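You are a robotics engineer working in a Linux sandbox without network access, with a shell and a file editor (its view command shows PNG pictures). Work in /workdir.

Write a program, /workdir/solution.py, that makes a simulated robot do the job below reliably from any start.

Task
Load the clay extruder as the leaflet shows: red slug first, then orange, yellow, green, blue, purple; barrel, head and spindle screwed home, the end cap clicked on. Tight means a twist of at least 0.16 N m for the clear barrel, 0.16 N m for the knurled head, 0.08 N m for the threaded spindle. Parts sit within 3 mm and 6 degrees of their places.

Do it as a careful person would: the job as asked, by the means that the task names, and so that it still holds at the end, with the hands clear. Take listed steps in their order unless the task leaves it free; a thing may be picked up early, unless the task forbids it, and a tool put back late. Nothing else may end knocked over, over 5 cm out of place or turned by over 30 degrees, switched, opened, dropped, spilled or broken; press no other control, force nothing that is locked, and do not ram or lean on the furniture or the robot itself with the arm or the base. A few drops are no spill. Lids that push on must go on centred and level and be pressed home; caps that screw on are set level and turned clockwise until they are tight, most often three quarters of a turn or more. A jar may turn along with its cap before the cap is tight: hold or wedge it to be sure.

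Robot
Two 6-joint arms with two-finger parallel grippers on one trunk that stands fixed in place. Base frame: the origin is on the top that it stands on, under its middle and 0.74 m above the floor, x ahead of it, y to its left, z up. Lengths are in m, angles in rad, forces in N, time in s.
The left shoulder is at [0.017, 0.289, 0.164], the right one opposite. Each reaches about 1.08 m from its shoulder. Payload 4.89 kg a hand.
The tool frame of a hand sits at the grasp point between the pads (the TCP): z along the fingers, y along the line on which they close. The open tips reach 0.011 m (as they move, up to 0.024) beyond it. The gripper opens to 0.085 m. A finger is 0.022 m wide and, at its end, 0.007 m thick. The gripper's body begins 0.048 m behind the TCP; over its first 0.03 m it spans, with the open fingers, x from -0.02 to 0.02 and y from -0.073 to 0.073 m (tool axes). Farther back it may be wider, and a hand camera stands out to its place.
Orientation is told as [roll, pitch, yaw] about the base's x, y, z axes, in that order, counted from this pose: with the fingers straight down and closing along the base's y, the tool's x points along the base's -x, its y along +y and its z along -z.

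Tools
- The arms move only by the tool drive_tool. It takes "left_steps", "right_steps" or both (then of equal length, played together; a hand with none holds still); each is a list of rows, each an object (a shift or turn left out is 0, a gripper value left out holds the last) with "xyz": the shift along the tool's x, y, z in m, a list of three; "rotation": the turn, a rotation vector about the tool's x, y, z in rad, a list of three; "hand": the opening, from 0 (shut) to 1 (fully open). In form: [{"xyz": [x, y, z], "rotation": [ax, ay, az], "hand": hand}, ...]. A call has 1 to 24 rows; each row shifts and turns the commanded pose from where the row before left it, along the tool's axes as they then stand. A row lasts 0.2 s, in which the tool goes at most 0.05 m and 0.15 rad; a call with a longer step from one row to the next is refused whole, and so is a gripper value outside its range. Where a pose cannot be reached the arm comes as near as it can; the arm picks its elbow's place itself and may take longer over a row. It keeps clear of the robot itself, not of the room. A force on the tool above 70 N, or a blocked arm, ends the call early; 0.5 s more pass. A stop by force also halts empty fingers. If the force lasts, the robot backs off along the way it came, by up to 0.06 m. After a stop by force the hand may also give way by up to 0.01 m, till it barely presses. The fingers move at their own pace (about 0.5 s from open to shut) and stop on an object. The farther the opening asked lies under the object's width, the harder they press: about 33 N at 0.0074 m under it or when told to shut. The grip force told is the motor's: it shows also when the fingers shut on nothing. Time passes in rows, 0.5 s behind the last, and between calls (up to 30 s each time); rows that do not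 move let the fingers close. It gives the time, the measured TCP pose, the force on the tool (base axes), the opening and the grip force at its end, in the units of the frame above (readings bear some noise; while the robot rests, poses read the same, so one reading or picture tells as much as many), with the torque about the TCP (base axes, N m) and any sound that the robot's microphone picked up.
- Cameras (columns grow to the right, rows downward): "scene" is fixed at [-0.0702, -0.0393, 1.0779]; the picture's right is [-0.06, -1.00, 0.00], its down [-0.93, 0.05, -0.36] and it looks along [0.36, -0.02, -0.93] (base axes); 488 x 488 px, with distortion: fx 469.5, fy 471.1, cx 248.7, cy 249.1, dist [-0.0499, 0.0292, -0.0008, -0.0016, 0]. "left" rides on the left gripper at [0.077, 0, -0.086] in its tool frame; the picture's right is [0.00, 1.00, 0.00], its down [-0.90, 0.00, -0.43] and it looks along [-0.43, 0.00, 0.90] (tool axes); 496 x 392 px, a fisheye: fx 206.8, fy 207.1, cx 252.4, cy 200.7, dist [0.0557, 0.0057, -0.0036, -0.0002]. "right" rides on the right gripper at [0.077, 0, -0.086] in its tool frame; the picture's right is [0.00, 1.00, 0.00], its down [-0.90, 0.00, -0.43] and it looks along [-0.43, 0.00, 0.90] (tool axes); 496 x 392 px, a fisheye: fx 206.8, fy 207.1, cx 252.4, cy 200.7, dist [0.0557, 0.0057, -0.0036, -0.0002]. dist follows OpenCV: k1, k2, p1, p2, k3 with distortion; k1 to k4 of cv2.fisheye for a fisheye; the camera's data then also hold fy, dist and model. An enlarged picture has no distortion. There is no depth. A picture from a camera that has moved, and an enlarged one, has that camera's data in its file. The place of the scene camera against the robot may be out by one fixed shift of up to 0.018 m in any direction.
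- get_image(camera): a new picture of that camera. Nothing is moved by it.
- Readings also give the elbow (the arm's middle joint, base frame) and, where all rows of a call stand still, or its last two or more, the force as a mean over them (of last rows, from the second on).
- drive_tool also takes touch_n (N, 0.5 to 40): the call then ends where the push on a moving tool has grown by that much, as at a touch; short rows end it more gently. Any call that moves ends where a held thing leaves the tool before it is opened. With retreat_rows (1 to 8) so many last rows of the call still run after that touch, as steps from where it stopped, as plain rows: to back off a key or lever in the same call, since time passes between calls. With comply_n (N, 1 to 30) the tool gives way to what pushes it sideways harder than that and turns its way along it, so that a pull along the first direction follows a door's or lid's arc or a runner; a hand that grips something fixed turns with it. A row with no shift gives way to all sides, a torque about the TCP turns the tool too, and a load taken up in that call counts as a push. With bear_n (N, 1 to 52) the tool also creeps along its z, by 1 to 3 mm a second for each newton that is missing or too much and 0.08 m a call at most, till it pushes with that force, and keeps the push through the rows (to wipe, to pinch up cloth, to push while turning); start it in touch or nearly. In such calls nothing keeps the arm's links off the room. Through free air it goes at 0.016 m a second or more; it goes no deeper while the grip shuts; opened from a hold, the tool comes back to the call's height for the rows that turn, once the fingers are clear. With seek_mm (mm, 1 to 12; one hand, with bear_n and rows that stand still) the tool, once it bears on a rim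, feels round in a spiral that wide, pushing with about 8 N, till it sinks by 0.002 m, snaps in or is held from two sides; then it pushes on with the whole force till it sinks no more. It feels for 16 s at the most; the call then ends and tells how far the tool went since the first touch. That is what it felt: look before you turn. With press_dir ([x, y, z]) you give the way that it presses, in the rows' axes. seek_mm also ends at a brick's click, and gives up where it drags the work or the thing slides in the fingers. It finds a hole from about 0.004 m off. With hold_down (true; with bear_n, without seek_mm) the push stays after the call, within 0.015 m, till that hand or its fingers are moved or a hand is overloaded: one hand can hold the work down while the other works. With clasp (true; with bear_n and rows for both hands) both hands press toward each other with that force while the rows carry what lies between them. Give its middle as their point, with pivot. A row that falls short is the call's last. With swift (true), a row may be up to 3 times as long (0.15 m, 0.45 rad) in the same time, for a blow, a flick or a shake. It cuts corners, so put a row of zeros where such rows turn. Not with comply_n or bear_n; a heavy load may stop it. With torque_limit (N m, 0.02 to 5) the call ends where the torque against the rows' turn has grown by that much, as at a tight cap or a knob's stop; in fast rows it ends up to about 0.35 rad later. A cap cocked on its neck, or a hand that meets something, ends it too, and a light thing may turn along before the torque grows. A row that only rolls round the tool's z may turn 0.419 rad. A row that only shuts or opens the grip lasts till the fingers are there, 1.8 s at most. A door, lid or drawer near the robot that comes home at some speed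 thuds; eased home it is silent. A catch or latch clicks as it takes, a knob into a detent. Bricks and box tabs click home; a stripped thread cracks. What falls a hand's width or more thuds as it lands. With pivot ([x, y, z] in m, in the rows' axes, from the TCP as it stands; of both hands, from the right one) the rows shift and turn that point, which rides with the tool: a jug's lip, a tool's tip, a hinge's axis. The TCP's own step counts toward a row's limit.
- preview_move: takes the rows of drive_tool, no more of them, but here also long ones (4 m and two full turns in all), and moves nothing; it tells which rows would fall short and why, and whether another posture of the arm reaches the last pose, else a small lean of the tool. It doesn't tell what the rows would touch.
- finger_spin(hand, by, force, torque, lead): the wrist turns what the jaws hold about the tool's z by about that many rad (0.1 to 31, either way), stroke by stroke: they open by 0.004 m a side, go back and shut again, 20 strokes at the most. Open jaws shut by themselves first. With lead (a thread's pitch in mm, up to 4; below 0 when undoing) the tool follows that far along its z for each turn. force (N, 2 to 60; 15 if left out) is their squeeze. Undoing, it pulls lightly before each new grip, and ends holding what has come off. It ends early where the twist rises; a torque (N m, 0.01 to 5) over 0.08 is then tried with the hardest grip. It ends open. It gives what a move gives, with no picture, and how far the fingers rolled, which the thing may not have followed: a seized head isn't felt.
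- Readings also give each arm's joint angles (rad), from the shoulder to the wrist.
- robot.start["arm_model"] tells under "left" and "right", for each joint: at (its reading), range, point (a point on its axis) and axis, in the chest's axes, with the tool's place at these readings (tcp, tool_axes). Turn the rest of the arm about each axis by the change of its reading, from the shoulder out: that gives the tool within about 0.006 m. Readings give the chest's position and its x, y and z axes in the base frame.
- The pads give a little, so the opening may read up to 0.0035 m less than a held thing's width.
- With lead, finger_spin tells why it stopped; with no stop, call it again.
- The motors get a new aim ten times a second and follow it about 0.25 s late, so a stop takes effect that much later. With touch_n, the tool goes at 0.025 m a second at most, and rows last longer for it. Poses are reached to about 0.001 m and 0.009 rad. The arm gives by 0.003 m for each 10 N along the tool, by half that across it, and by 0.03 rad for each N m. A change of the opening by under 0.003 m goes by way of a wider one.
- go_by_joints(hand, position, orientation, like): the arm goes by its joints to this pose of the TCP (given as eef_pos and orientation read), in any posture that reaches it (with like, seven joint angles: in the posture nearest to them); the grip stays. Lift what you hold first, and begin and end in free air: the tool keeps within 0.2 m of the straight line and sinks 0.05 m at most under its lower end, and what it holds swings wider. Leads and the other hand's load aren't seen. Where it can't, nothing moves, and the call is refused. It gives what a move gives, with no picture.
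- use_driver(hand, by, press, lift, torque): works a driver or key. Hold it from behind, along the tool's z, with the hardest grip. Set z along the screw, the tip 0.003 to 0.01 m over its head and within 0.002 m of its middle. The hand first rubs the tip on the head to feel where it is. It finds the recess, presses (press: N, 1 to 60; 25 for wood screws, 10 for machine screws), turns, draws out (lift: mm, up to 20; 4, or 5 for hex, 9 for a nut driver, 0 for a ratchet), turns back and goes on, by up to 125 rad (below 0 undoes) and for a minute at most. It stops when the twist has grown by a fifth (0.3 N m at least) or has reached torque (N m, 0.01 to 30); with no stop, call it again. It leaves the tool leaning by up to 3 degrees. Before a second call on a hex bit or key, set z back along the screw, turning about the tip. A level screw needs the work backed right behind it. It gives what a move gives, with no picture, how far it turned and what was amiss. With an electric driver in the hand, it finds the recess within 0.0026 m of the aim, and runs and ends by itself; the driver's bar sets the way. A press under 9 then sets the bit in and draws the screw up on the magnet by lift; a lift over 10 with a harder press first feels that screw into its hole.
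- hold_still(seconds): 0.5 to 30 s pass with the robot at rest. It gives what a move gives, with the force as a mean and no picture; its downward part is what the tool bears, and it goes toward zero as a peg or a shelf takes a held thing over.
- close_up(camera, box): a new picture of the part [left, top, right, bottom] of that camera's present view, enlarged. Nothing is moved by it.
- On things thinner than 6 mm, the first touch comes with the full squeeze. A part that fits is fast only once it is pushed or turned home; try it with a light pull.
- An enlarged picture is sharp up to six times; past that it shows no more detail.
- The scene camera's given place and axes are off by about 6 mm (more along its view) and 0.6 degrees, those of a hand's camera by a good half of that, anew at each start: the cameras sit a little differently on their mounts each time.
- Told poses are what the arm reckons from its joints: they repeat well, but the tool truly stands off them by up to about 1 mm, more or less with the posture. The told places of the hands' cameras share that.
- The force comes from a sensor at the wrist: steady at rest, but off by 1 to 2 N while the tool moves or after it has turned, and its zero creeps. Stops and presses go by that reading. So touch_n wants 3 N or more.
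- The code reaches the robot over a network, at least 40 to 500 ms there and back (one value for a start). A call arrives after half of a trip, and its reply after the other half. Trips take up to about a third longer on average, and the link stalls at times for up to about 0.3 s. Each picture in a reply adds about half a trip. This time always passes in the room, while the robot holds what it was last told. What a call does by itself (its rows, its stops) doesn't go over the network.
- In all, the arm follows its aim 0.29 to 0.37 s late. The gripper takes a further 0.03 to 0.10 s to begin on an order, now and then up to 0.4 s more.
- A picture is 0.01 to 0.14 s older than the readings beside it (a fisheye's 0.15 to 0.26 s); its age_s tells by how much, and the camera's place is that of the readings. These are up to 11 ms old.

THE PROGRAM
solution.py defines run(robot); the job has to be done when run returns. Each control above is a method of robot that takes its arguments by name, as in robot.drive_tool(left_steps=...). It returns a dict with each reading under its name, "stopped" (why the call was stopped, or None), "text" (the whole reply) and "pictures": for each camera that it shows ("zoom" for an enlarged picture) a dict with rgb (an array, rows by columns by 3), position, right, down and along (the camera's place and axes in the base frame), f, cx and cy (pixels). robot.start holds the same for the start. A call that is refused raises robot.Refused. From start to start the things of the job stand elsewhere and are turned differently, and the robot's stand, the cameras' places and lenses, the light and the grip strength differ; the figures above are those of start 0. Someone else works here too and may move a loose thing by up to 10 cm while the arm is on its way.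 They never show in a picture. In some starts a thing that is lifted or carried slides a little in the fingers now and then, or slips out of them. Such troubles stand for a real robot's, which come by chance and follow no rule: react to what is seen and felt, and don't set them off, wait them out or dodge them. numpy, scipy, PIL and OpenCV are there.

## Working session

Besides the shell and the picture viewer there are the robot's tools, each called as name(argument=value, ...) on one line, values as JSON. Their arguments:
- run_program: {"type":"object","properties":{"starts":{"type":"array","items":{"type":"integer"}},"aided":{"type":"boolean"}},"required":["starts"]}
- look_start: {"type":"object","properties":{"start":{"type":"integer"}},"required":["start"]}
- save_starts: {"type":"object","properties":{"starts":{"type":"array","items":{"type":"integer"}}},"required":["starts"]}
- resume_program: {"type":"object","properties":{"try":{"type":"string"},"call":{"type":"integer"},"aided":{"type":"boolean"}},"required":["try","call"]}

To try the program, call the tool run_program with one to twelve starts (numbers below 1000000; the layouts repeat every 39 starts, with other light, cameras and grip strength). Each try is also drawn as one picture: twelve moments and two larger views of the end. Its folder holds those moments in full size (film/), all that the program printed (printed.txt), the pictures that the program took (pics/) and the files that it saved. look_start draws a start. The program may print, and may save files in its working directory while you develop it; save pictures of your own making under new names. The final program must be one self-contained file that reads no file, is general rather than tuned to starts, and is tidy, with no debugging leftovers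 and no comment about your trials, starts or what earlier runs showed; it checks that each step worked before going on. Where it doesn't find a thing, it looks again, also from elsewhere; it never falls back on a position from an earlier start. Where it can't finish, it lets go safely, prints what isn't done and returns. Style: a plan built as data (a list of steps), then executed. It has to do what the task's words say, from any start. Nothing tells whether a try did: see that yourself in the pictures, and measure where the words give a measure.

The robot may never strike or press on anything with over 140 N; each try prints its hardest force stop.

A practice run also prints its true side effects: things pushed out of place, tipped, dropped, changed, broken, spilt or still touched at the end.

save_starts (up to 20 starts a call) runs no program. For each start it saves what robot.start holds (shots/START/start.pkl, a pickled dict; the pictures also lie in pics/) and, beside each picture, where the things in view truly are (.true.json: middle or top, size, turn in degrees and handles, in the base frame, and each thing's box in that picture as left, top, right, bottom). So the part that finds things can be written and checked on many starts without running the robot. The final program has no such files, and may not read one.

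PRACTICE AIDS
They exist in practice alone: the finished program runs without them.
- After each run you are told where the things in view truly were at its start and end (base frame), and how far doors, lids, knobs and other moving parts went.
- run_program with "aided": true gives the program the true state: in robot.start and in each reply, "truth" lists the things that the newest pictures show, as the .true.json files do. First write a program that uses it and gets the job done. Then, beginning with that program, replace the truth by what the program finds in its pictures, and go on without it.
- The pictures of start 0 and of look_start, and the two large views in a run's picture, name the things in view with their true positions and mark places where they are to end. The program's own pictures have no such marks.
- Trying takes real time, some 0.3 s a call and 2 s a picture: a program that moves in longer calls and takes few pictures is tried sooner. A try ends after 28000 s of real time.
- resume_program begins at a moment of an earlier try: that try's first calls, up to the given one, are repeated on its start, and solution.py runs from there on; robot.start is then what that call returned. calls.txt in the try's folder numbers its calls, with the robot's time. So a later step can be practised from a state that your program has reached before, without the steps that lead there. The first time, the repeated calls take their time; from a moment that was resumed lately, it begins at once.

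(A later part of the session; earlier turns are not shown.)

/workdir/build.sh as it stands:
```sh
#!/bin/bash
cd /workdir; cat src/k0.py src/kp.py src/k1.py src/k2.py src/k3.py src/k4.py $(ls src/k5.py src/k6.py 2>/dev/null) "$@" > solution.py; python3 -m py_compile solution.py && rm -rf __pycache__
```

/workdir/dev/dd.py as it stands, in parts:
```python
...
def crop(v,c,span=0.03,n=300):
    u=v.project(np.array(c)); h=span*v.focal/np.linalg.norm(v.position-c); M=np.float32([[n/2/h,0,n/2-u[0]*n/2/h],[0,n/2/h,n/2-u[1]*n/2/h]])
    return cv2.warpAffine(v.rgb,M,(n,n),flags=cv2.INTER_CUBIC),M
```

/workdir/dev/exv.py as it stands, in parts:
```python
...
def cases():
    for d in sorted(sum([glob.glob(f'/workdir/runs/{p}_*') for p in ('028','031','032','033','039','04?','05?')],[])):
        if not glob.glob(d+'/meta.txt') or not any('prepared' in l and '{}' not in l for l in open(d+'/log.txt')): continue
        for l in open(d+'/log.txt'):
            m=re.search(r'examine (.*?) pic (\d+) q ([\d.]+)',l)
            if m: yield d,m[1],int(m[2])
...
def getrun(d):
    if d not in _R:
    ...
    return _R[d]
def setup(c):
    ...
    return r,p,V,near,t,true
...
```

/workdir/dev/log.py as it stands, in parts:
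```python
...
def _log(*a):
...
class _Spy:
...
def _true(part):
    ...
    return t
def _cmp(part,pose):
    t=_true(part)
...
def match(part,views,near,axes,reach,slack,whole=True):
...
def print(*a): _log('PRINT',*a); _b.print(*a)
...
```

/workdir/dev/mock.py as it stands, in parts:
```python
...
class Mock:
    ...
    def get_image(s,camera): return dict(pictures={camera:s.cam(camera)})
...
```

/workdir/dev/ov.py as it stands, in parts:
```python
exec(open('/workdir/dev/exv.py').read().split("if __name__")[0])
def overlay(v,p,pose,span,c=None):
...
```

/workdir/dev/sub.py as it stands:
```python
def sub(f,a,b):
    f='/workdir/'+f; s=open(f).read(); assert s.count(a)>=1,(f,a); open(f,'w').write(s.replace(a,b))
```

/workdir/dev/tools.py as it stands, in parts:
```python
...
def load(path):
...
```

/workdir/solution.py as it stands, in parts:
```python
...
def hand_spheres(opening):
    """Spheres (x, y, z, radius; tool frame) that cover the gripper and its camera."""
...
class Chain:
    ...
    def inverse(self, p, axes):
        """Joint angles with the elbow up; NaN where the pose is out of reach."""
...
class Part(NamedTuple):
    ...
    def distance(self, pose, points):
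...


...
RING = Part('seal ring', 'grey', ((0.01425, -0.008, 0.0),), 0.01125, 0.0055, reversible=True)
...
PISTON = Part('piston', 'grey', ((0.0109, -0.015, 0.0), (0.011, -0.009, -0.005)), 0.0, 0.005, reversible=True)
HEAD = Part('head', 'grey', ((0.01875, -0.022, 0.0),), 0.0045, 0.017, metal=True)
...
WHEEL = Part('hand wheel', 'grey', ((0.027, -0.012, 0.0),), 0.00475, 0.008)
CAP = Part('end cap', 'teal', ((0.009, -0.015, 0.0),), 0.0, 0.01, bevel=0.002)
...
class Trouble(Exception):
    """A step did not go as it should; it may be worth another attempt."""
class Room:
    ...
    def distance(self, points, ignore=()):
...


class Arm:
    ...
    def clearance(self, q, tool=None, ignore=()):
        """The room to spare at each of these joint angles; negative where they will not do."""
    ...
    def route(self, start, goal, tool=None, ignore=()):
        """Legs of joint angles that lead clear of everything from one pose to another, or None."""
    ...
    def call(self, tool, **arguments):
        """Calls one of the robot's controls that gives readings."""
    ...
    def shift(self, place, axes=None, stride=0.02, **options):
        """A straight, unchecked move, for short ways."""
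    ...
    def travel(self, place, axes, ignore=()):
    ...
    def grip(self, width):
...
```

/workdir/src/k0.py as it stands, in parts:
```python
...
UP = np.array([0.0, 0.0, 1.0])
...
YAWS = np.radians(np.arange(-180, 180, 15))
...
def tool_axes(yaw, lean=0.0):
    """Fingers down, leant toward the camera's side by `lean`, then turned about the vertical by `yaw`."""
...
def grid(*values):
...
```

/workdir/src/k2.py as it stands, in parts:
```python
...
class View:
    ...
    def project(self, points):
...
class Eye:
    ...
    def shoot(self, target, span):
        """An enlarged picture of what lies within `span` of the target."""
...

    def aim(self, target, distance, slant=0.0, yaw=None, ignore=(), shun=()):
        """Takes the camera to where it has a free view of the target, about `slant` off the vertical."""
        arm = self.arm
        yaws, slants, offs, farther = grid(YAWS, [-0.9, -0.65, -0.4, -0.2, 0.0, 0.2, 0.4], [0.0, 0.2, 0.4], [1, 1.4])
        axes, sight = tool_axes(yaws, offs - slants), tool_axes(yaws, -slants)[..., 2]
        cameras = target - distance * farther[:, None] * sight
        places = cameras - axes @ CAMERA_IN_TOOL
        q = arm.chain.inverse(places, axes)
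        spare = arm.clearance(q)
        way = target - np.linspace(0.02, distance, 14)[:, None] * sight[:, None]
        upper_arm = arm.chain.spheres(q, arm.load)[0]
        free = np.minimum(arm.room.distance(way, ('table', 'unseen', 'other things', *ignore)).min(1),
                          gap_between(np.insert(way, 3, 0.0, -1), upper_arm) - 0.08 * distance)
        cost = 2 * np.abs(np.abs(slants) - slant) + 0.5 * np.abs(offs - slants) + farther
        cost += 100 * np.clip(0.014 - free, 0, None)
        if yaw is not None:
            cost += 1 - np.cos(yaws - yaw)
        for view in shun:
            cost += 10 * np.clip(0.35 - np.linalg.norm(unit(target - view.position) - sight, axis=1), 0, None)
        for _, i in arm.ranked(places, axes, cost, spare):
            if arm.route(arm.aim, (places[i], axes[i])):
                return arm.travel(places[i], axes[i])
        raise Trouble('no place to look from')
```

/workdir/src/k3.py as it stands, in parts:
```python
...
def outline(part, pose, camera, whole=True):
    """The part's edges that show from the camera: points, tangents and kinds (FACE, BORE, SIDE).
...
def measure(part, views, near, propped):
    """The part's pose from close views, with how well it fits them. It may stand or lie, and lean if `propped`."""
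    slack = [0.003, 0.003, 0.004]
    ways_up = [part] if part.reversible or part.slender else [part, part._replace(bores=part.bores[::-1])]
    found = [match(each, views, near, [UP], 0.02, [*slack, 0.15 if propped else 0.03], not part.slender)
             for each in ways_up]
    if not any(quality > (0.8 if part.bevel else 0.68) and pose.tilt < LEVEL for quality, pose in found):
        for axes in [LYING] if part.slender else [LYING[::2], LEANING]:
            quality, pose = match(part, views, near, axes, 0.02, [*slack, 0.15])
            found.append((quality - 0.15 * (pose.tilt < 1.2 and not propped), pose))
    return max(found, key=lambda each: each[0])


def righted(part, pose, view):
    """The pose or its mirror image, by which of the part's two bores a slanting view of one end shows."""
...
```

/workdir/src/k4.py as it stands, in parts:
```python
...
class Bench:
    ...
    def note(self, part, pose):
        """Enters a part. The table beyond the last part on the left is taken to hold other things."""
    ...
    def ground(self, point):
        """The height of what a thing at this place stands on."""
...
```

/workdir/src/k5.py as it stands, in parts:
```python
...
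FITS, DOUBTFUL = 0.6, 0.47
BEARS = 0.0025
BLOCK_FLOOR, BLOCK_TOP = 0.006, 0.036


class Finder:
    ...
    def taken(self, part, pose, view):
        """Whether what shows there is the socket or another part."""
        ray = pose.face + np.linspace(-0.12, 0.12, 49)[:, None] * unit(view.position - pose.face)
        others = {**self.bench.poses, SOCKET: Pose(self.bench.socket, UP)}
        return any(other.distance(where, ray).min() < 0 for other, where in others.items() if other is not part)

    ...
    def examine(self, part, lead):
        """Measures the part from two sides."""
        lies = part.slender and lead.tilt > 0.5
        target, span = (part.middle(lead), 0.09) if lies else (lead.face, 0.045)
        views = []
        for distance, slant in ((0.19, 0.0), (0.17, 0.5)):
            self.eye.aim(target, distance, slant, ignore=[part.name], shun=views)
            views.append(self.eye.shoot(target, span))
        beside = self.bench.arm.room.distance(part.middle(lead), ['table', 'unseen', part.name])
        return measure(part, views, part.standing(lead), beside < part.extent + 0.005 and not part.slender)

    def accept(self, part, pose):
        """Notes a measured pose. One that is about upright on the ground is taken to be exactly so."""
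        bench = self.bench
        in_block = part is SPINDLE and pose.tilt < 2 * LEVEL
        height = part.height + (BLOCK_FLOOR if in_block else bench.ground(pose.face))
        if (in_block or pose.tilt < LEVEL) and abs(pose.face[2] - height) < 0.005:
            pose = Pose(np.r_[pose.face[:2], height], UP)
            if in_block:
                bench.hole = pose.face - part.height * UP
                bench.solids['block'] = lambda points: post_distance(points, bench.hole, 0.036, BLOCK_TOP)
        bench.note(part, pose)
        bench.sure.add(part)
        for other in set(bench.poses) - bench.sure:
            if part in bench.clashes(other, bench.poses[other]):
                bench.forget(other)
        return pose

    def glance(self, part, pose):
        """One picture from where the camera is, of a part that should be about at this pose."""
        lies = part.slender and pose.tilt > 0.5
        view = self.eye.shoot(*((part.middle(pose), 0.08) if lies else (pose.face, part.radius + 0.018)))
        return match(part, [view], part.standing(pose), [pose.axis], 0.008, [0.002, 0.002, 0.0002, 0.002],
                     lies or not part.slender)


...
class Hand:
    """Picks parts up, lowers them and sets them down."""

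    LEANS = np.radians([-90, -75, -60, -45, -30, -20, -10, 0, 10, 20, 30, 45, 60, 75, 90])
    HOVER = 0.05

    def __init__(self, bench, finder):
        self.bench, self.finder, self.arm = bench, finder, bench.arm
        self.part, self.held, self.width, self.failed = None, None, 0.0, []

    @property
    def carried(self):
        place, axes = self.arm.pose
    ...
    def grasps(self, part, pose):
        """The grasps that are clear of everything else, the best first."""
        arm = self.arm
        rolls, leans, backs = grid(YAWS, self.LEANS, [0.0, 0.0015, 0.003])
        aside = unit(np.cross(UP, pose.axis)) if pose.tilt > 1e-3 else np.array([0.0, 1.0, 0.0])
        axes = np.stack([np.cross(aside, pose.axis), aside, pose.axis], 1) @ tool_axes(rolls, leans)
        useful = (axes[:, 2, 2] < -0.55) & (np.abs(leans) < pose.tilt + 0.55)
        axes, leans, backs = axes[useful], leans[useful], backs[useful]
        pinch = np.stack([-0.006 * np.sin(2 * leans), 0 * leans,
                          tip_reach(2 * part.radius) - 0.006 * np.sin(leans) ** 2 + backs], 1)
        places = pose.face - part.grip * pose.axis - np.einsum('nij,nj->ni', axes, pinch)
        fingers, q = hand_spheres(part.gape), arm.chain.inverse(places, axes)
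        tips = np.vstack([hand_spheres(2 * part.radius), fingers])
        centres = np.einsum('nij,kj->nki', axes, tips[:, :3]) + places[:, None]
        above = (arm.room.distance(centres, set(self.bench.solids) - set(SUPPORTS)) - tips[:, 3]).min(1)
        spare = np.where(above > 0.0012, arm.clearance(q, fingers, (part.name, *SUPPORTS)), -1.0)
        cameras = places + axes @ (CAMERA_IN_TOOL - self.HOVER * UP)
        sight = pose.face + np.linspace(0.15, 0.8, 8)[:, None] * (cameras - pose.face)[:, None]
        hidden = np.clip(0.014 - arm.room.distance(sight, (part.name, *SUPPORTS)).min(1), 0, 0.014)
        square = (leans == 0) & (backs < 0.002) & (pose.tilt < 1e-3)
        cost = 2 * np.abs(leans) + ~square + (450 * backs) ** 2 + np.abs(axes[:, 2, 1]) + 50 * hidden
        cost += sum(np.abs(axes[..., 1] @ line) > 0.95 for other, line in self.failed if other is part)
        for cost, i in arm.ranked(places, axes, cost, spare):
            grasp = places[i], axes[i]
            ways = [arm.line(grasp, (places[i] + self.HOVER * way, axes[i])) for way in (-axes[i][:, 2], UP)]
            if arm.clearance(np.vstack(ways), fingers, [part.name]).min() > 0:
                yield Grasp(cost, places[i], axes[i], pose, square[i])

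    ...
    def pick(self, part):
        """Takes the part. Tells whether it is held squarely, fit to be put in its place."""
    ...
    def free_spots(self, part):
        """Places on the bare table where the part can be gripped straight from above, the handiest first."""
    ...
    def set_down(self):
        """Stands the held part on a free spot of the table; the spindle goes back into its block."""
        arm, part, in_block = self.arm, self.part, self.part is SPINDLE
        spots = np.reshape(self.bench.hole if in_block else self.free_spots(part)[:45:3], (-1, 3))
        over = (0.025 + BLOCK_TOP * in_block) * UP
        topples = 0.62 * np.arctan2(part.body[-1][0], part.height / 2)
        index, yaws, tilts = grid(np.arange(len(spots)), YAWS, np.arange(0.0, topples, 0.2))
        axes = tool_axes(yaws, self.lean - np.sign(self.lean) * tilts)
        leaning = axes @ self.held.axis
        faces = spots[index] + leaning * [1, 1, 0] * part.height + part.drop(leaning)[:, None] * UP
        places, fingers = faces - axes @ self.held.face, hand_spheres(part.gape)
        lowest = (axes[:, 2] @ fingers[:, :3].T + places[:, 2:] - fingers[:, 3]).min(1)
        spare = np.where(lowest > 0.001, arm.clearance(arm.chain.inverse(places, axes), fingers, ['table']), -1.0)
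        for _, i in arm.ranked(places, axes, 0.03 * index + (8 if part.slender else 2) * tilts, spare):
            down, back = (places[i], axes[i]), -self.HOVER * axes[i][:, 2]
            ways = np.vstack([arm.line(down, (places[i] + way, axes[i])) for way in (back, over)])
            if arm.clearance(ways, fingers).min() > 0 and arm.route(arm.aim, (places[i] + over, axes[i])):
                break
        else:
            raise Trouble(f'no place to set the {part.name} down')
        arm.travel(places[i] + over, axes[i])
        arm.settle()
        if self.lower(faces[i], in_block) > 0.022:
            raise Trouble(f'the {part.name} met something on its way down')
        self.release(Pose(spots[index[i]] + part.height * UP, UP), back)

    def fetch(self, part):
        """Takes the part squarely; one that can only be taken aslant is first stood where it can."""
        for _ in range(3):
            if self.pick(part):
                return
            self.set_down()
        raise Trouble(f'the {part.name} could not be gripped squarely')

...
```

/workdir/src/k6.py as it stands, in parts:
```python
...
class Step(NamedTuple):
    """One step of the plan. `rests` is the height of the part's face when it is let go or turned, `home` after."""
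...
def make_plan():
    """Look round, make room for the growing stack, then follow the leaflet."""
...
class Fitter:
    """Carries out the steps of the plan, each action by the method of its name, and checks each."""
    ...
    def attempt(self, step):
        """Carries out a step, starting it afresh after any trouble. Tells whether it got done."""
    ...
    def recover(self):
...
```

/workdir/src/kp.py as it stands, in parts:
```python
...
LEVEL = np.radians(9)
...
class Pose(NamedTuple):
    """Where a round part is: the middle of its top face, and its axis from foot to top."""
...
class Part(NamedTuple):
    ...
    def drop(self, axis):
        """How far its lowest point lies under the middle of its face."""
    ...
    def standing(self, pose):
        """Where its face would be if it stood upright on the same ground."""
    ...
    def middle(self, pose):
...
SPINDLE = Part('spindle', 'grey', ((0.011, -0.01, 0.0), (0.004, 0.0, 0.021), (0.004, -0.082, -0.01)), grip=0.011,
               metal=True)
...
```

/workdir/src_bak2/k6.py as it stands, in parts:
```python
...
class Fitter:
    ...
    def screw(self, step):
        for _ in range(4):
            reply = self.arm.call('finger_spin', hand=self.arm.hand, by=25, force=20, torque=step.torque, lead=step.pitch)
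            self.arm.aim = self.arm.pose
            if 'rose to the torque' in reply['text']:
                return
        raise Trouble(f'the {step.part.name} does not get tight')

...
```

```bash
cd /workdir && python3 - <<'E'
exec(open('dev/sub.py').read())
sub('src/k2.py','''    def aim(self, target, distance, slant=0.0, yaw=None, ignore=(), shun=()):
        """Takes the camera to where it has a free view of the target, about `slant` off the vertical."""
        arm = self.arm
        yaws, slants, offs, farther = grid(YAWS, [-0.9, -0.65, -0.4, -0.2, 0.0, 0.2, 0.4], [0.0, 0.2, 0.4], [1, 1.4])
''','''    def aim(self, target, distance, slant=0.0, yaw=None, ignore=(), shun=(), along=0 * UP):
        """Takes the camera to where it has a free view of the target, about `slant` off the vertical.

        It looks from another side than the views to `shun`, and as nearly `along` an axis as it can.
        """
        arm = self.arm
        slants = [-0.9, -0.65, -0.4, -0.2, 0.0, 0.2, 0.4] + [0.65, 0.9] * bool(along.any())
        yaws, slants, offs, farther = grid(YAWS, slants, [0.0, 0.2, 0.4], [1, 1.4])
''')
sub('src/k2.py','''        cost += 100 * np.clip(0.014 - free, 0, None)
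''','''        cost += 100 * np.clip(0.014 - free, 0, None) - 6 * np.abs(sight @ along)
''')
sub('src/k5.py','''        """Measures the part from two sides."""''','''        """Measures the part from two sides, and makes sure which end is which where that matters."""''')
sub('src/k5.py','''        return measure(part, views, part.standing(lead), beside < part.extent + 0.005 and not part.slender)
''','''        quality, pose = measure(part, views, part.standing(lead), beside < part.extent + 0.005 and not part.slender)
        if quality < DOUBTFUL or part.reversible or part.slender:
            return quality, pose
        if abs(pose.axis[2]) < 0.9:
            self.eye.aim(part.middle(pose), 0.16, 0.8, ignore=[part.name], along=pose.axis)
            views.append(self.eye.shoot(part.middle(pose), 0.04))
        return quality, righted(part, pose, views[-1])
''')
sub('src/k5.py','''        """Notes a measured pose. One that is about upright on the ground is taken to be exactly so."""
        bench = self.bench
        in_block = part is SPINDLE and pose.tilt < 2 * LEVEL
        height = part.height + (BLOCK_FLOOR if in_block else bench.ground(pose.face))
        if (in_block or pose.tilt < LEVEL) and abs(pose.face[2] - height) < 0.005:
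            pose = Pose(np.r_[pose.face[:2], height], UP)
''','''        """Notes a measured pose. One that stands about plumb on the ground is taken to do so exactly."""
        bench, plumb = self.bench, np.copysign(UP, pose.axis[2])
        in_block = part is SPINDLE and pose.tilt < 2 * LEVEL
        height = part.drop(plumb) + (BLOCK_FLOOR if in_block else bench.ground(pose.face))
        if (in_block or pose.axis @ plumb > np.cos(LEVEL)) and abs(pose.face[2] - height) < 0.005:
            pose = Pose(np.r_[pose.face[:2], height], plumb)
''')
sub('src/k5.py','''        lies = part.slender and pose.tilt > 0.5
        view = self.eye.shoot(*((part.middle(pose), 0.08) if lies else (pose.face, part.radius + 0.018)))
        return match(part, [view], part.standing(pose), [pose.axis], 0.008, [0.002, 0.002, 0.0002, 0.002],
                     lies or not part.slender)
''','''        lies = pose.tilt > 0.5
        target, span = (part.middle(pose), part.extent / 2 + 0.024) if lies else (pose.face, part.radius + 0.018)
        return match(part, [self.eye.shoot(target, span)], part.standing(pose), [pose.axis], 0.008,
                     [0.002, 0.002, 0.0002, 0.002], lies or not part.slender)
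''')
sub('src/k5.py','''    LEANS = np.radians([-90, -75, -60, -45, -30, -20, -10, 0, 10, 20, 30, 45, 60, 75, 90])
''','''    LEANS = np.radians([-150, -135, -90, -75, -60, -45, -30, -20, -10, 0, 10, 20, 30, 45, 60, 75, 90, 135, 150])
''')
sub('src/k5.py','''if pose.tilt > 1e-3 else np.array([0.0, 1.0, 0.0])''','''if pose.axis[:2].any() else np.array([0.0, 1.0, 0.0])''')
sub('src/k5.py','''        places = pose.face - part.grip * pose.axis - np.einsum('nij,nj->ni', axes, pinch)
''','''        depths = np.where(np.abs(leans) < BY_THE_FOOT, part.grip, part.height - part.grip)
        places = pose.face - depths[:, None] * pose.axis - np.einsum('nij,nj->ni', axes, pinch)
''')
sub('src/k5.py','''BEARS = 0.0025
''','''BEARS = 0.0025
BY_THE_FOOT = np.radians(110)
''')
sub('src/k5.py','''        """Stands the held part on a free spot of the table; the spindle goes back into its block."""
''','''        """Stands the held part on a free spot of the table; the spindle goes back into its block.

        A part that is held by its foot is laid on its side, from where the next grasp can stand it up.
        """
''')
sub('src/k5.py','''        axes = tool_axes(yaws, self.lean - np.sign(self.lean) * tilts)
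''','''        axes = tool_axes(yaws, self.lean - np.sign(self.lean) * (tilts + np.pi / 2 * (abs(self.lean) > BY_THE_FOOT)))
''')
sub('src/k5.py','''        for _ in range(3):
            if self.pick(part):''','''        for _ in range(4):
            if self.pick(part):''')
E
./build.sh dev/log.py; grep -h -c slipped runs/0{24,25,28,32}*/log.txt | tr '\n' ' '; grep -H "PRINT" runs/0{24,25,28,32}*/log.txt | grep -v "is loaded" | cut -c1-170; cat dev/exv.py | head -60; cat dev/dd.py
```

```text
0 0 0 0 0 0 0 0 0 0 0 0 0 0 0 0 0 0 1 0 0 0 0 0 0 0 1 0 0 0 0 0 0 0 0 0 0 0 runs/024_start0/log.txt: 953.2 PRINT the fingers missed the end cap
runs/025_start7/log.txt:1249.9 PRINT the fingers missed the end cap
runs/028_start40/log.txt: 879.2 PRINT load the piston: the piston could not be gripped squarely
runs/028_start40/log.txt: 963.5 PRINT load the piston: the piston could not be gripped squarely
runs/028_start40/log.txt:1046.5 PRINT load the piston: the piston could not be gripped squarely
runs/028_start40/log.txt:1139.5 PRINT load the piston: the piston could not be gripped squarely
runs/028_start40/log.txt:1222.5 PRINT load the piston: the piston could not be gripped squarely
runs/028_start40/log.txt:1307.0 PRINT load the piston: the piston could not be gripped squarely
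runs/028_start40/log.txt:1308.0 PRINT Not done: load the piston, screw on the head, screw on the spindle, seat the hand wheel, click on the end cap
runs/028_start52/log.txt: 624.5 PRINT load the green slug: the green slug slipped in the fingers
runs/028_start53/log.txt: 222.2 PRINT make room for the piston: no way to grip the piston
runs/028_start53/log.txt: 231.9 PRINT make room for the piston: no way to grip the piston
runs/028_start57/log.txt: 242.9 PRINT seat the die: the fingers missed the die
runs/032_start40/log.txt: 853.5 PRINT load the piston: it slipped out of the fingers
runs/032_start40/log.txt:1088.0 PRINT load the piston: the piston was not found
runs/032_start40/log.txt:1324.4 PRINT load the piston: the piston was not found
runs/032_start40/log.txt:1513.3 PRINT load the piston: the piston was not found
runs/032_start40/log.txt:1686.7 PRINT load the piston: the piston was not found
runs/032_start40/log.txt:1765.2 PRINT load the piston: no view of the table
runs/032_start40/log.txt:1798.8 PRINT Not done: load the piston, tamp the piston, screw on the head, screw on the spindle, seat the hand wheel, click on the end cap
runs/032_start63/log.txt: 352.9 PRINT seat the seal ring: the fingers met something on the way to the seal ring
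runs/032_start63/log.txt: 372.4 PRINT seat the seal ring: the fingers met something on the way to the seal ring
# python3 dev/exv.py OUT [part-substring...] : re-measures logged examines offline
exec(open('/workdir/dev/dd.py').read())
import pickle, multiprocessing as mp
cv2.setNumThreads(1)
def cases():
    for d in sorted(sum([glob.glob(f'/workdir/runs/{p}_*') for p in ('028','031','032','033','039','04?','05?')],[])):
        if not glob.glob(d+'/meta.txt') or not any('prepared' in l and '{}' not in l for l in open(d+'/log.txt')): continue
        for l in open(d+'/log.txt'):
            m=re.search(r'examine (.*?) pic (\d+) q ([\d.]+)',l)
            if m: yield d,m[1],int(m[2])
_R={}
def getrun(d):
    if d not in _R:
        r=_R[d]=Run(d); r.pics=[None]+[p for p in sorted(glob.glob(d+'/pics/*.png'),key=lambda f:int(f.split('/')[-1].split('_')[0])) if not p.split('/')[-1].startswith('000')]
    return _R[d]
def setup(c):
    d,name,k=c; r=getrun(d); p=BY[name]; V=[r.view(k-1),r.view(k)]
    aim=meeting_point(V,np.array([v.position+0.17*v.rays(np.array(v.rgb.shape[1::-1])/2) for v in V]))
    t=r.meta[k]['truth'].get(tname(p)); true=t is not None and np.hypot(*(aim-t['centre'])[:2])<(0.02 if not p.slender else 0.03)
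    near=np.r_[aim[:2],p.height+(t['foot_top_z'][0] if true and t['tilt']<3 else 0)]
    return r,p,V,near,t,true
def one(c):
    r,p,V,near,t,true=setup(c)
    t0=time.time(); q,pose=measure(p,V,near,bool(true and 3<t['tilt']<80))
    if not true: return c,q,None,np.degrees(pose.tilt),None,time.time()-t0
    mid=pose.face+pose.axis*(p.top+0.001*(p is PISTON and p.top==0)-p.height)/2
    return c,q,1000*(mid-t['centre']),np.degrees(pose.tilt),t['tilt'],time.time()-t0
def report(R):
    fold=lambda a:min(a,180-a)
    for name in sorted({c[1].split()[-1] for c,*_ in R}):
        S=[x for x in R if x[0][1].endswith(name)]; U=[x for x in S if x[2] is not None and x[4]<3]; O=[x for x in S if x[2] is not None and x[4]>=3]; F=[x for x in S if x[2] is None]
        if U: print('%-8s up n%3d'%(name,len(U)),'q',np.sort([x[1] for x in U])[:4].round(2),'med %.2f'%np.median([x[1] for x in U]),'xy %.1f z %.1f..%.1f tilt %.0f'%(max(np.hypot(*x[2][:2]) for x in U),min(x[2][2] for x in U),max(x[2][2] for x in U),max(x[3] for x in U)),'| false n',len(F),np.sort([x[1] for x in F])[::-1][:4].round(2),'t %.1f'%np.mean([x[5] for x in S]))
        if O: print('     other:',' '.join('[%s:%d %d/%d q%.2f e%.1f]'%(x[0][0][-2:],x[0][2],x[3],x[4],x[1],np.linalg.norm(x[2])) for x in O))
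if __name__=='__main__' and sys.argv[0].endswith('exv.py'):
    C=[c for c in cases() if not sys.argv[1:] or any(a in c[1] for a in sys.argv[1:])]
    C=[c for i,c in enumerate(C) if 'slug' not in c[1] or i%4==0 or (getrun(c[0]).meta[c[2]]['truth'].get(tname(BY[c[1]])) or {'tilt':9})['tilt']>3]
    with mp.Pool(2) as P: R=P.map(one,C,8)
    pickle.dump(R,open('/workdir/tmp/exv.pkl','wb')); report(R)
exec(open('/workdir/dev/lg.py').read())
def drops():
    for f in sorted(glob.glob('/workdir/runs/*/drops.json')):
        d=f[:-11]; r=Run(d)
        r.pics=[None]+sorted([p for p in glob.glob(d+'/pics/*.png')],key=lambda f:int(f.split('/')[-1].split('_')[0]))
        r.pics=[None]+[p for p in r.pics[1:] if not p.split('/')[-1].startswith('000')]
        for rec in json.load(open(f)): yield r,rec
def crop(v,c,span=0.03,n=300):
    u=v.project(np.array(c)); h=span*v.focal/np.linalg.norm(v.position-c); M=np.float32([[n/2/h,0,n/2-u[0]*n/2/h],[0,n/2/h,n/2-u[1]*n/2/h]])
    return cv2.warpAffine(v.rgb,M,(n,n),flags=cv2.INTER_CUBIC),M
```

```bash
cd /workdir && nproc && time python3 dev/exv.py 2>&1 | cut -c1-900; sed -n '/853.5/,$p' runs/032_start40/log.txt | cut -c1-220 | tail -40
```

```text
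2
barrel   up n 53 q [0.73 0.73 0.74 0.75] med 0.85 xy 1.6 z 0.3..4.0 tilt 1 | false n 7 [0.72 0.32 0.29 0.28] t 0.5
     other: [86:46 89/93 q0.65 e10.4]
cap      up n 46 q [0.87 0.87 0.88 0.88] med 0.89 xy 1.3 z -2.9..0.7 tilt 1 | false n 2 [0.19 0.14] t 0.4
     other: [40:48 80/87 q0.74 e1.2] [64:36 0/180 q0.84 e1.6] [65:31 0/180 q0.85 e0.7] [80:40 0/180 q0.83 e1.3]
die      up n 36 q [0.78 0.8  0.85 0.85] med 0.88 xy 1.4 z -1.8..1.6 tilt 2 | false n 1 [0.01] t 0.2
     other: [65:38 0/180 q0.86 e2.9] [83:34 1/180 q0.83 e1.4]
head     up n 31 q [0.8  0.84 0.84 0.85] med 0.87 xy 1.4 z -0.3..2.4 tilt 1 | false n 0 [] t 0.3
     other: [40:41 0/180 q0.63 e2.9] [65:24 1/180 q0.80 e1.8] [83:24 0/180 q0.74 e3.0] [85:24 0/180 q0.73 e3.9]
piston   up n 50 q [0.64 0.65 0.65 0.66] med 0.88 xy 1.2 z -0.6..2.6 tilt 2 | false n 28 [0.69 0.66 0.6  0.57] t 1.4
     other: [40:129 88/90 q0.55 e2.5] [40:159 88/90 q0.55 e2.8] [40:189 89/90 q0.54 e3.1] [40:214 88/90 q0.55 e2.3] [40:89 0/180 q0.81 e1.2] [64:79 89/90 q0.64 e0.6] [80:60 0/180 q0.89 e0.8] [83:60 0/180 q0.90 e0.7] [85:61 0/180 q0.89 e2.1]
ring     up n 36 q [0.75 0.75 0.76 0.77] med 0.81 xy 1.8 z -0.4..2.8 tilt 1 | false n 10 [0.41 0.38 0.37 0.36] t 0.8
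     other: [40:67 89/90 q0.75 e1.0] [64:70 90/90 q0.78 e0.3] [85:54 0/180 q0.79 e2.1]
slug     up n 50 q [0.82 0.84 0.84 0.84] med 0.93 xy 1.2 z -0.4..2.9 tilt 1 | false n 1 [0.02] t 0.5
     other: [40:28 21/23 q0.88 e0.9] [48:28 37/40 q0.86 e1.7] [48:71 25/30 q0.93 e1.5] [52:87 0/180 q0.91 e1.2] [55:80 24/25 q0.95 e1.8] [58:68 34/40 q0.94 e1.4] [59:19 30/34 q0.94 e2.1] [40:28 21/23 q0.88 e0.7] [85:19 33/34 q0.85 e1.6]
spindle  up n 53 q [0.58 0.59 0.63 0.63] med 0.72 xy 1.2 z -2.5..1.8 tilt 1 | false n 20 [0.32 0.32 0.31 0.3 ] t 1.4
wheel    up n 33 q [0.71 0.72 0.72 0.73] med 0.78 xy 1.3 z -1.7..0.4 tilt 2 | false n 1 [0.2] t 0.5
     other: [65:45 89/90 q0.74 e1.6] [83:41 90/90 q0.66 e1.2] [85:45 90/90 q0.81 e1.6]
 853.5    call 531 drive_tool [0.2925 0.0148 0.2072] F [-0.1, -0.4, 0.6] op 0.0 heard: thud | stopped in row 9 : the held thing left the tool; the commanded pose is now the measured one
 853.5 PRINT load the piston: it slipped out of the fingers
 863.0   examine piston pic 110 q 0.22 [0.3051 0.0032 0.0095] err [ 157.5 -269.1   -8.5] tilt 5/90 z [-0.004, 0.026]
 928.1   examine piston pic 119 q 0.27 [-0.0221 -0.0239  0.0431] err [-169.2 -295.4   25.1] tilt 4/90 z [-0.004, 0.026]
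 977.1   examine piston pic 121 q 0.27 [ 0.0103 -0.0325  0.0485] err [-136.8 -310.7   34.4] tilt 63/90 z [-0.004, 0.026]
1017.9   examine piston pic 129 q 0.39 [0.1477 0.2648 0.0137] err [ 0.  -0.2  2.5] tilt 88/90 z [-0.004, 0.026]
1028.0   examine piston pic 131 q 0.02 [0.2823 0.3552 0.069 ] err [142.3  83.2  58. ] tilt 89/90 z [-0.004, 0.026]
1040.0   examine piston pic 133 q 0.20 [ 0.1678 -0.3423  0.0052] err [  20.4 -614.3  -12.8] tilt 2/90 z [-0.004, 0.026]
1053.0   examine piston pic 135 q 0.01 [-0.0145  0.2899 -0.0132] err [-154.5   17.9  -24.1] tilt 90/90 z [-0.004, 0.026]
1088.0 PRINT load the piston: the piston was not found
1153.6   examine piston pic 149 q 0.29 [-0.0225 -0.0241  0.0438] err [-169.4 -295.3   25.8] tilt 6/90 z [-0.004, 0.026]
1202.6   examine piston pic 151 q 0.27 [ 0.0099 -0.0319  0.0458] err [-137.3 -310.2   31.7] tilt 63/90 z [-0.004, 0.026]
1243.6   examine piston pic 159 q 0.41 [0.1477 0.2649 0.0139] err [-0.  -0.1  2.7] tilt 88/90 z [-0.004, 0.026]
1254.0   examine piston pic 161 q 0.17 [0.2407 0.3507 0.0358] err [93.6 85.  21.8] tilt 64/90 z [-0.004, 0.026]
1302.7   examine piston pic 169 q 0.19 [ 0.0381 -0.6119  0.0506] err [-115.9 -883.9   39.5] tilt 89/90 z [-0.004, 0.026]
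1324.4   examine piston pic 171 q 0.23 [0.5301 0.0353 0.052 ] err [ 376.1 -236.5   41.4] tilt 93/90 z [-0.004, 0.026]
1324.4 PRINT load the piston: the piston was not found
1391.8   examine piston pic 179 q 0.22 [-0.0105  0.0364  0.0587] err [-157.5 -229.6   44.2] tilt 59/90 z [-0.004, 0.026]
1407.6   examine piston pic 181 q 0.29 [ 0.0262 -0.0235  0.0451] err [-119.1 -294.8   27.4] tilt 15/90 z [-0.004, 0.026]
1448.2   examine piston pic 189 q 0.39 [0.1463 0.2796 0.0142] err [-0.   0.6  2.7] tilt 86/90 z [-0.004, 0.026]
1461.8   examine piston pic 191 q 0.19 [ 0.1683 -0.342   0.0069] err [  20.9 -614.   -11. ] tilt 3/90 z [-0.004, 0.026]
1513.3   examine piston pic 199 q 0.28 [0.5259 0.0358 0.0623] err [ 372.6 -236.    48.3] tilt 64/90 z [-0.004, 0.026]
1513.3 PRINT load the piston: the piston was not found
1581.0   examine piston pic 207 q 0.22 [-0.0241 -0.0368  0.0603] err [-174.7 -313.9   46.1] tilt 62/90 z [-0.004, 0.026]
1638.6   examine piston pic 214 q 0.45 [0.1463 0.2798 0.0128] err [-0.   0.8  1.5] tilt 87/90 z [-0.004, 0.026]
1686.7   examine piston pic 222 q 0.22 [0.5233 0.0274 0.0664] err [ 370.3 -245.1   51.8] tilt 59/90 z [-0.004, 0.026]
1686.7 PRINT load the piston: the piston was not found
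1736.9   examine piston pic 230 q 0.19 [-0.0328  0.0074 -0.0001] err [-179.7 -265.6  -18. ] tilt 8/90 z [-0.004, 0.026]
1765.2   examine piston pic 232 q 0.24 [ 0.0068 -0.0189  0.0163] err [-140.2 -297.4    2.9] tilt 70/90 z [-0.004, 0.026]
1765.2 PRINT load the piston: no view of the table
1798.8 FAILED load the piston call 961 cpu 890
1798.8 PRINT Not done: load the piston, tamp the piston, screw on the head, screw on the spindle, seat the hand wheel, click on the end cap
real	3m20.772s
user	6m17.453s
sys	0m13.859s
```

```bash
cd /workdir && cat > tmp/fp.py <<'E'
import sys; sys.argv=['x']
exec(open('/workdir/dev/exv.py').read())
R=pickle.load(open('/workdir/tmp/exv.pkl','rb'))
F=sorted([x for x in R if x[2] is None and x[1]>0.36],key=lambda x:-x[1])
tiles=[]
for c,q,*_ in F[:12]:
    r,p,V,near,t,true=setup(c); q,pose=measure(p,V,near,False)
    T=r.meta[c[2]]['truth']; n=min(T,key=lambda n:np.linalg.norm(np.subtract(T[n]['centre'],pose.face)[:2]))
    print(c[0][-12:],c[1],c[2],'q%.2f'%q,pose.face.round(3),'tilt %d'%np.degrees(pose.tilt),'nearest',n,np.round(T[n]['centre'],3))
    im,M=crop(V[1],p.middle(pose),0.035,240); im=im.copy()
    for u in V[1].project(outline(p,pose,V[1].position)[0]): cv2.circle(im,tuple((M@np.r_[u,1]).astype(int)),1,(255,0,0),-1)
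    cv2.putText(im,'%s %.2f'%(c[1],q),(3,14),0,0.5,(255,255,0),1); tiles.append(im)
tiles+= [0*tiles[0]]*(-len(tiles)%6)
cv2.imwrite('/workdir/tmp/fp.png',np.vstack([np.hstack(tiles[i:i+6]) for i in range(0,len(tiles),6)])[...,::-1])
E
python3 tmp/fp.py
```

```text
/032_start86 barrel 24 q0.72 [0.247 0.187 0.009] tilt 90 nearest clear barrel [0.199 0.213 0.017]
/028_start53 piston 30 q0.69 [ 0.289 -0.205  0.023] tilt 2 nearest clear barrel [ 0.289 -0.205  0.056]
/028_start53 piston 28 q0.66 [ 0.289 -0.205  0.023] tilt 1 nearest clear barrel [ 0.289 -0.205  0.056]
/028_start53 piston 32 q0.60 [ 0.289 -0.206  0.024] tilt 0 nearest clear barrel [ 0.289 -0.205  0.056]
/028_start40 piston 37 q0.57 [ 0.034 -0.129  0.023] tilt 2 nearest clear barrel [ 0.034 -0.129  0.056]
/032_start64 seal ring 40 q0.41 [ 0.578  0.107 -0.042] tilt 84 nearest extruder leaflet [0.614 0.081 0.133]
/032_start64 seal ring 43 q0.38 [0.542 0.183 0.047] tilt 92 nearest extruder leaflet [0.614 0.081 0.133]
/033_start64 seal ring 55 q0.37 [0.543 0.184 0.047] tilt 93 nearest extruder leaflet [0.614 0.081 0.133]
/033_start65 seal ring 69 q0.36 [-0.005 -0.036  0.038] tilt 96 nearest clear barrel [0.089 0.039 0.056]
```

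View /workdir/tmp/fp.png

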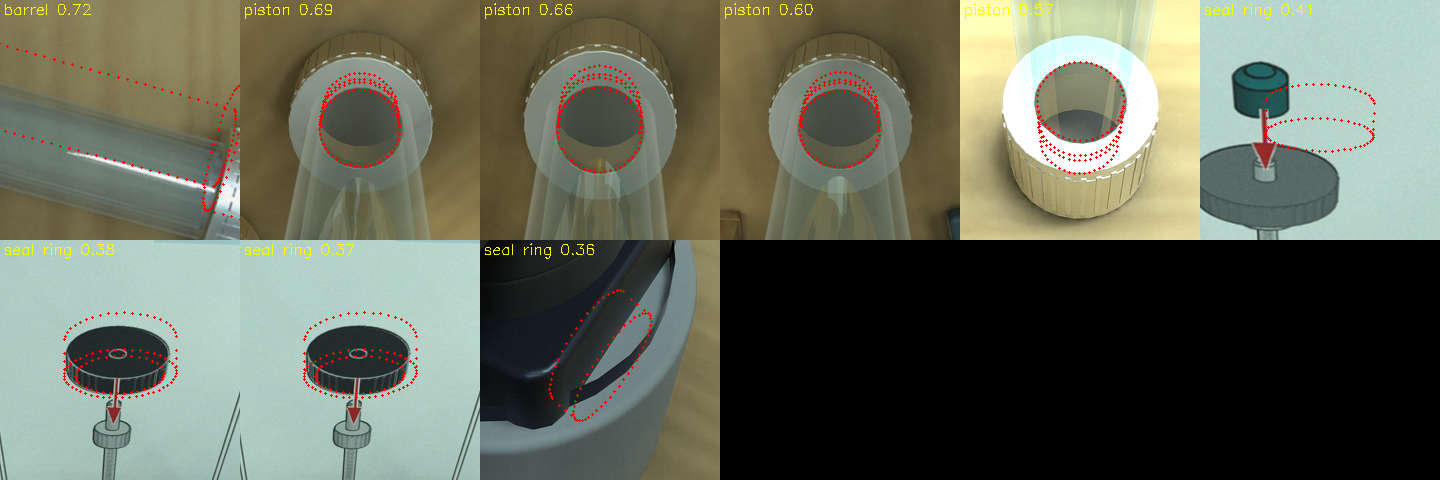

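```bash
cd /workdir && grep -n "barrel" runs/032_start86/log.txt | cut -c1-230 | head -20; cat > tmp/fb.py <<'E'
import sys; sys.argv=['x']
exec(open('/workdir/dev/exv.py').read())
C=[c for c in cases() if c[1]=='barrel' and (getrun(c[0]).meta[c[2]]['truth'].get('clear barrel') or {'tilt':0})['tilt']>20]
tiles=[]
for c in C:
    r,p,V,near,t,true=setup(c)
    for nr in (near,np.r_[t['centre'][:2],p.height]):
        q,pose=measure(p,V,nr,False)
        print(c,nr.round(3),'q%.2f'%q,(1000*(p.middle(pose)-t['centre'])).round(1),np.degrees(pose.tilt).round(),t['tilt'])
    for v in V:
        im,M=crop(v,t['centre'],0.085,400); im=im.copy()
        for u in v.project(outline(p,pose,v.position)[0]): cv2.circle(im,tuple((M@np.r_[u,1]).astype(int)),1,(255,0,0),-1)
        tiles.append(im)
tiles+= [0*tiles[0]]*(-len(tiles)%4)
cv2.imwrite('/workdir/tmp/fp.png',np.vstack([np.hstack(tiles[i:i+4]) for i in range(0,len(tiles),4)])[...,::-1])
E
python3 tmp/fb.py
```

```text
2:  72.0 prepared [ 0.2597 -0.0495  0.062 ] [ 0.0047 -0.0018 -0.0018 -0.001   0.002  -0.0015] {'head': [0.34, 0.22], 'piston': [0.36, 0.05], 'blue slug': [0.13, -0.25], 'end cap': [0.28, 0.1], 'green slug': [0.08, -0.1], 'purple s
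4: 103.2   examine barrel pic 15 q 0.31 [ 0.3862 -0.1867  0.0159] err [ 242.7 -399.2   -1.3] tilt 89/93 z [-0.013, 0.046]
5: 170.2   examine barrel pic 24 q 0.74 [0.2475 0.1928 0.0201] err [-5.3 -6.8  2.3] tilt 89/93 z [-0.013, 0.046]
6: 170.2 DONE find the barrel call 80 cpu 54
49: 351.6   examine barrel pic 46 q 0.71 [0.2514 0.1982 0.0168] err [-1.4 -1.3 -1.6] tilt 88/93 z [-0.013, 0.046]
50: 360.8   glance barrel pic 47 q 0.70 moved [2.1 1.5 2. ] before err [-1.4 -1.3 -1.6] tilt 88/93 z [-0.013, 0.046] | after err [-3.8  0.9 -1.6] til
51: 371.2   picked barrel call 206 square False held [-0.014   0.      0.0006] lean -0.784 op 0.0288 F [-0.4, 0.2, -1.6]
55: 394.1   examine barrel pic 49 q 0.83 [0.2056 0.1576 0.112 ] err [-0.6  0.5  0.5] tilt 0/0 z [0.0, 0.111]
56: 398.1   glance barrel pic 50 q 0.86 moved [ 0.  -0.2 -0.1] before err [-0.4  0.6 -0.5] tilt 0/0 z [0.0, 0.111] | after err [-0.4  0.8 -0.4] til
57: 407.1   picked barrel call 226 square True held [ 0.0001  0.     -0.0045] lean 0.002 op 0.0288 F [-0.2, -0.5, -1.3]
58: 412.4   inhand barrel pic 51 err [0.3 0.7 0.1] tilt 0/0 z [0.077, 0.188]
62: 492.3 DONE screw on the barrel call 234 cpu 69
('/workdir/runs/032_start86', 'barrel', 15) [ 0.443 -0.164  0.111] q0.32 [ 242.8 -398.3   -1.4] 90.0 93
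('/workdir/runs/032_start86', 'barrel', 15) [0.199 0.213 0.111] q0.00 [-46.2 -46.2  38.5] 0.0 93
('/workdir/runs/032_start86', 'barrel', 24) [0.178 0.183 0.111] q0.72 [-5.6 -9.7 -7.6] 90.0 93
('/workdir/runs/032_start86', 'barrel', 24) [0.199 0.213 0.111] q0.81 [-1.2  0.4  2.6] 93.0 93
('/workdir/runs/032_start86', 'barrel', 46) [0.173 0.205 0.111] q0.65 [-8.3 -4.9 -3.8] 89.0 93
('/workdir/runs/032_start86', 'barrel', 46) [0.199 0.213 0.111] q0.71 [-0.8  0.3 -1.7] 89.0 93
```

View /workdir/tmp/fp.png

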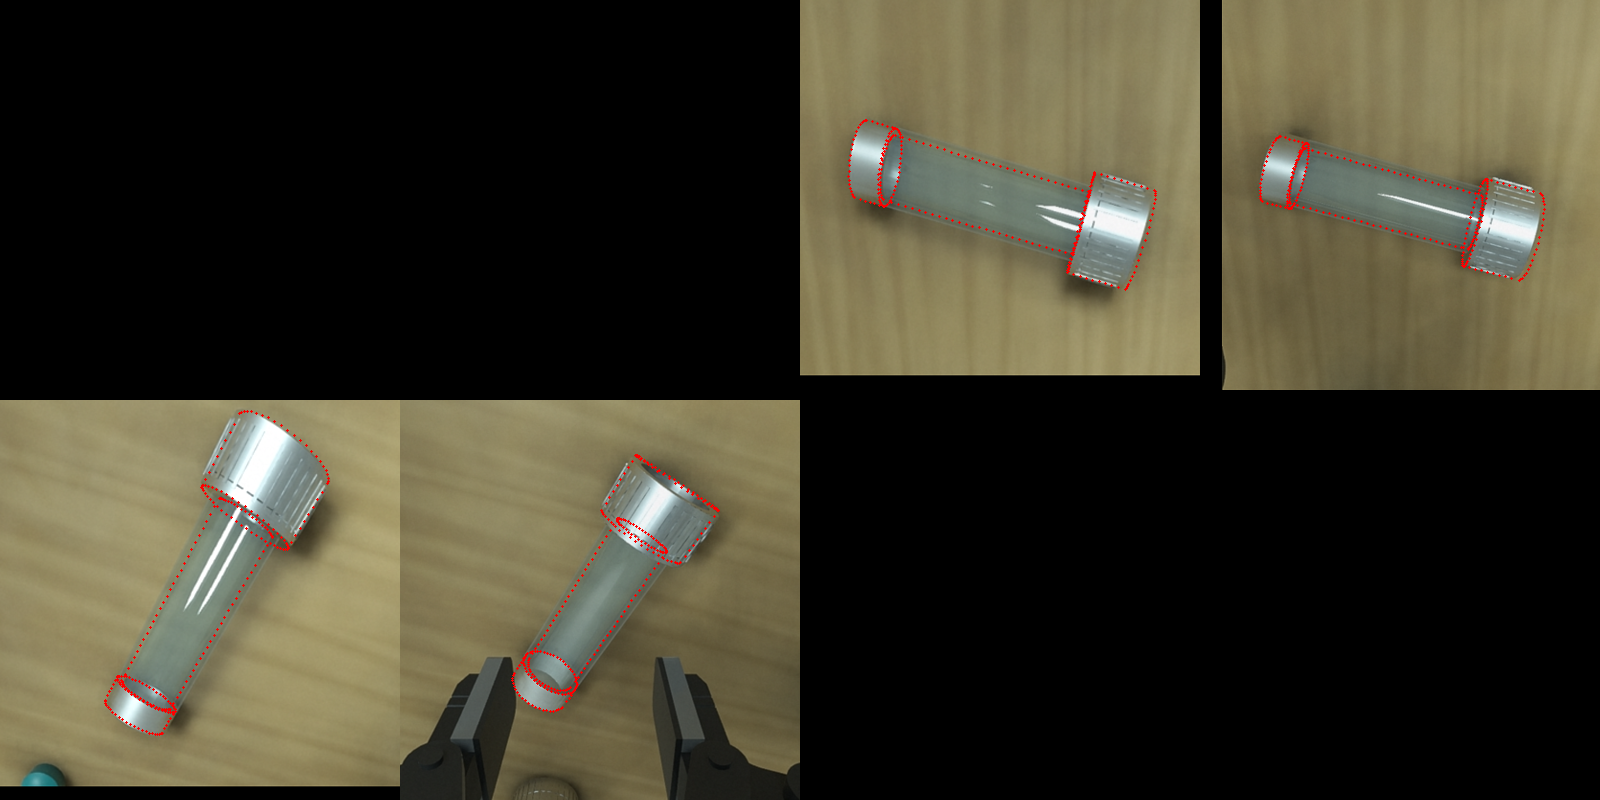

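```bash
cd /workdir && python3 - <<'E'
exec(open('dev/sub.py').read())
sub('src/k3.py','''            quality, pose = match(part, views, near, axes, 0.02, [*slack, 0.15])
''','''            quality, pose = match(part, views, near, axes, 0.04 if part.slender else 0.02, [*slack, 0.15])
''')
sub('src/k5.py','''        """Whether what shows there is the socket or another part."""
''','''        """Whether what shows there is the robot, the leaflet, the socket or another part."""
        if any(self.bench.solids[name](pose.face) < 0 for name in ('trunk', 'idle arm', 'leaflet')):
            return True
''')
E
cat > dev/recov.py <<'E'

def _dropit(f,part,rng):
    f.hand.fetch(part)
    S=f.hand.free_spots(part); S=[s for s in S if 0.2<s[0]<0.45] or S
    s=max(S[:80],key=lambda s:f.arm.room.distance(s+0.002*UP,['table']))
    lean=rng.choice([-1.2,-1.0,1.0,1.3])
    for yaw,l,h in [(y,l,h) for l in (lean,lean*0.8,0.6) for h in (0.09,0.15) for y in np.roll(YAWS,12)[::2]]:
        A=tool_axes(yaw,l); P=s+h*UP-A@f.hand.held.face; q=f.arm.chain.inverse(P,A)
        if min(f.arm.clearance(q)[0],f.arm.clearance(q,hand_spheres(0.085))[0])>0.014 and f.arm.route(f.arm.aim,(P,A)): break
    else: raise Trouble('no drop pose')
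    f.arm.travel(P,A)
    with suppress(Trouble): f.arm.grip(part.gape+0.01)
    f.arm.call('hold_still',seconds=2); _S['part']=None
    f.arm.robot.get_image(camera='scene'); t=_true(part); _log('DROPPED',part.name,s,'lean %.1f'%l,t and (t['centre'],t['tilt']))
    f.hand.part=f.hand.held=None; f.arm.load=np.zeros((0,4)); f.bench.note(part,Pose(s+part.height*UP,UP))
    f.arm.shift(f.arm.aim[0]+0.03*UP)
def _refetch(self,step):
    self.hand.fetch(step.part)
    self.eye.shoot(self.hand.carried.face,0.04); _log('  inhand',step.part.name,'pic',_S['pic'],_cmp(step.part,self.hand.carried))
    self.hand.set_down()
Fitter.refetch=_refetch
ATTEMPTS=3
def run(robot):
    global _AIDED
    _AIDED=True
    f=Fitter(_Spy(robot)); rng=np.random.default_rng(int(1e4*abs(robot.start['right_eef_pos'][0])))
    for step in make_plan()[:4]: f.attempt(step)
    for part in _DROPS:
        try: _dropit(f,part,rng)
        except Trouble as e:
            print(part.name,e); f.recover(); continue
        f.attempt(Step('refetch',part))
_DROPS=[HEAD,CAP,WHEEL,RING,PISTON]
E
./build.sh dev/log.py dev/recov.py && python3 dev/plan_test.py 2>&1 | tail -15; ./build.sh dev/log.py dev/recov.py; tail -3 solution.py
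```

```text
  File "/workdir/dev/plan_test.py", line 35, in <module>
    if not f.attempt(s): log.append('!!'+str(s)); break
           ~~~~~~~~~^^^
  File "<string>", line 60, in attempt
  File "<string>", line 105, in make_room_for
  File "/workdir/dev/plan_test.py", line 30, in pick
    def pick(p): cur[0]=p; return pk(p)
                                  ~~^^^
  File "<string>", line 193, in pick
  File "<string>", line 180, in approach
  File "/workdir/dev/plan_test.py", line 16, in locate
    f.finder.examine(p,b.poses[p]); return b.poses[p]
    ~~~~~~~~~~~~~~~~^^^^^^^^^^^^^^
  File "<string>", line 90, in examine
AttributeError: 'NoneType' object has no attribute 'axis'
            print(part.name,e); f.recover(); continue
        f.attempt(Step('refetch',part))
_DROPS=[HEAD,CAP,WHEEL,RING,PISTON]
```

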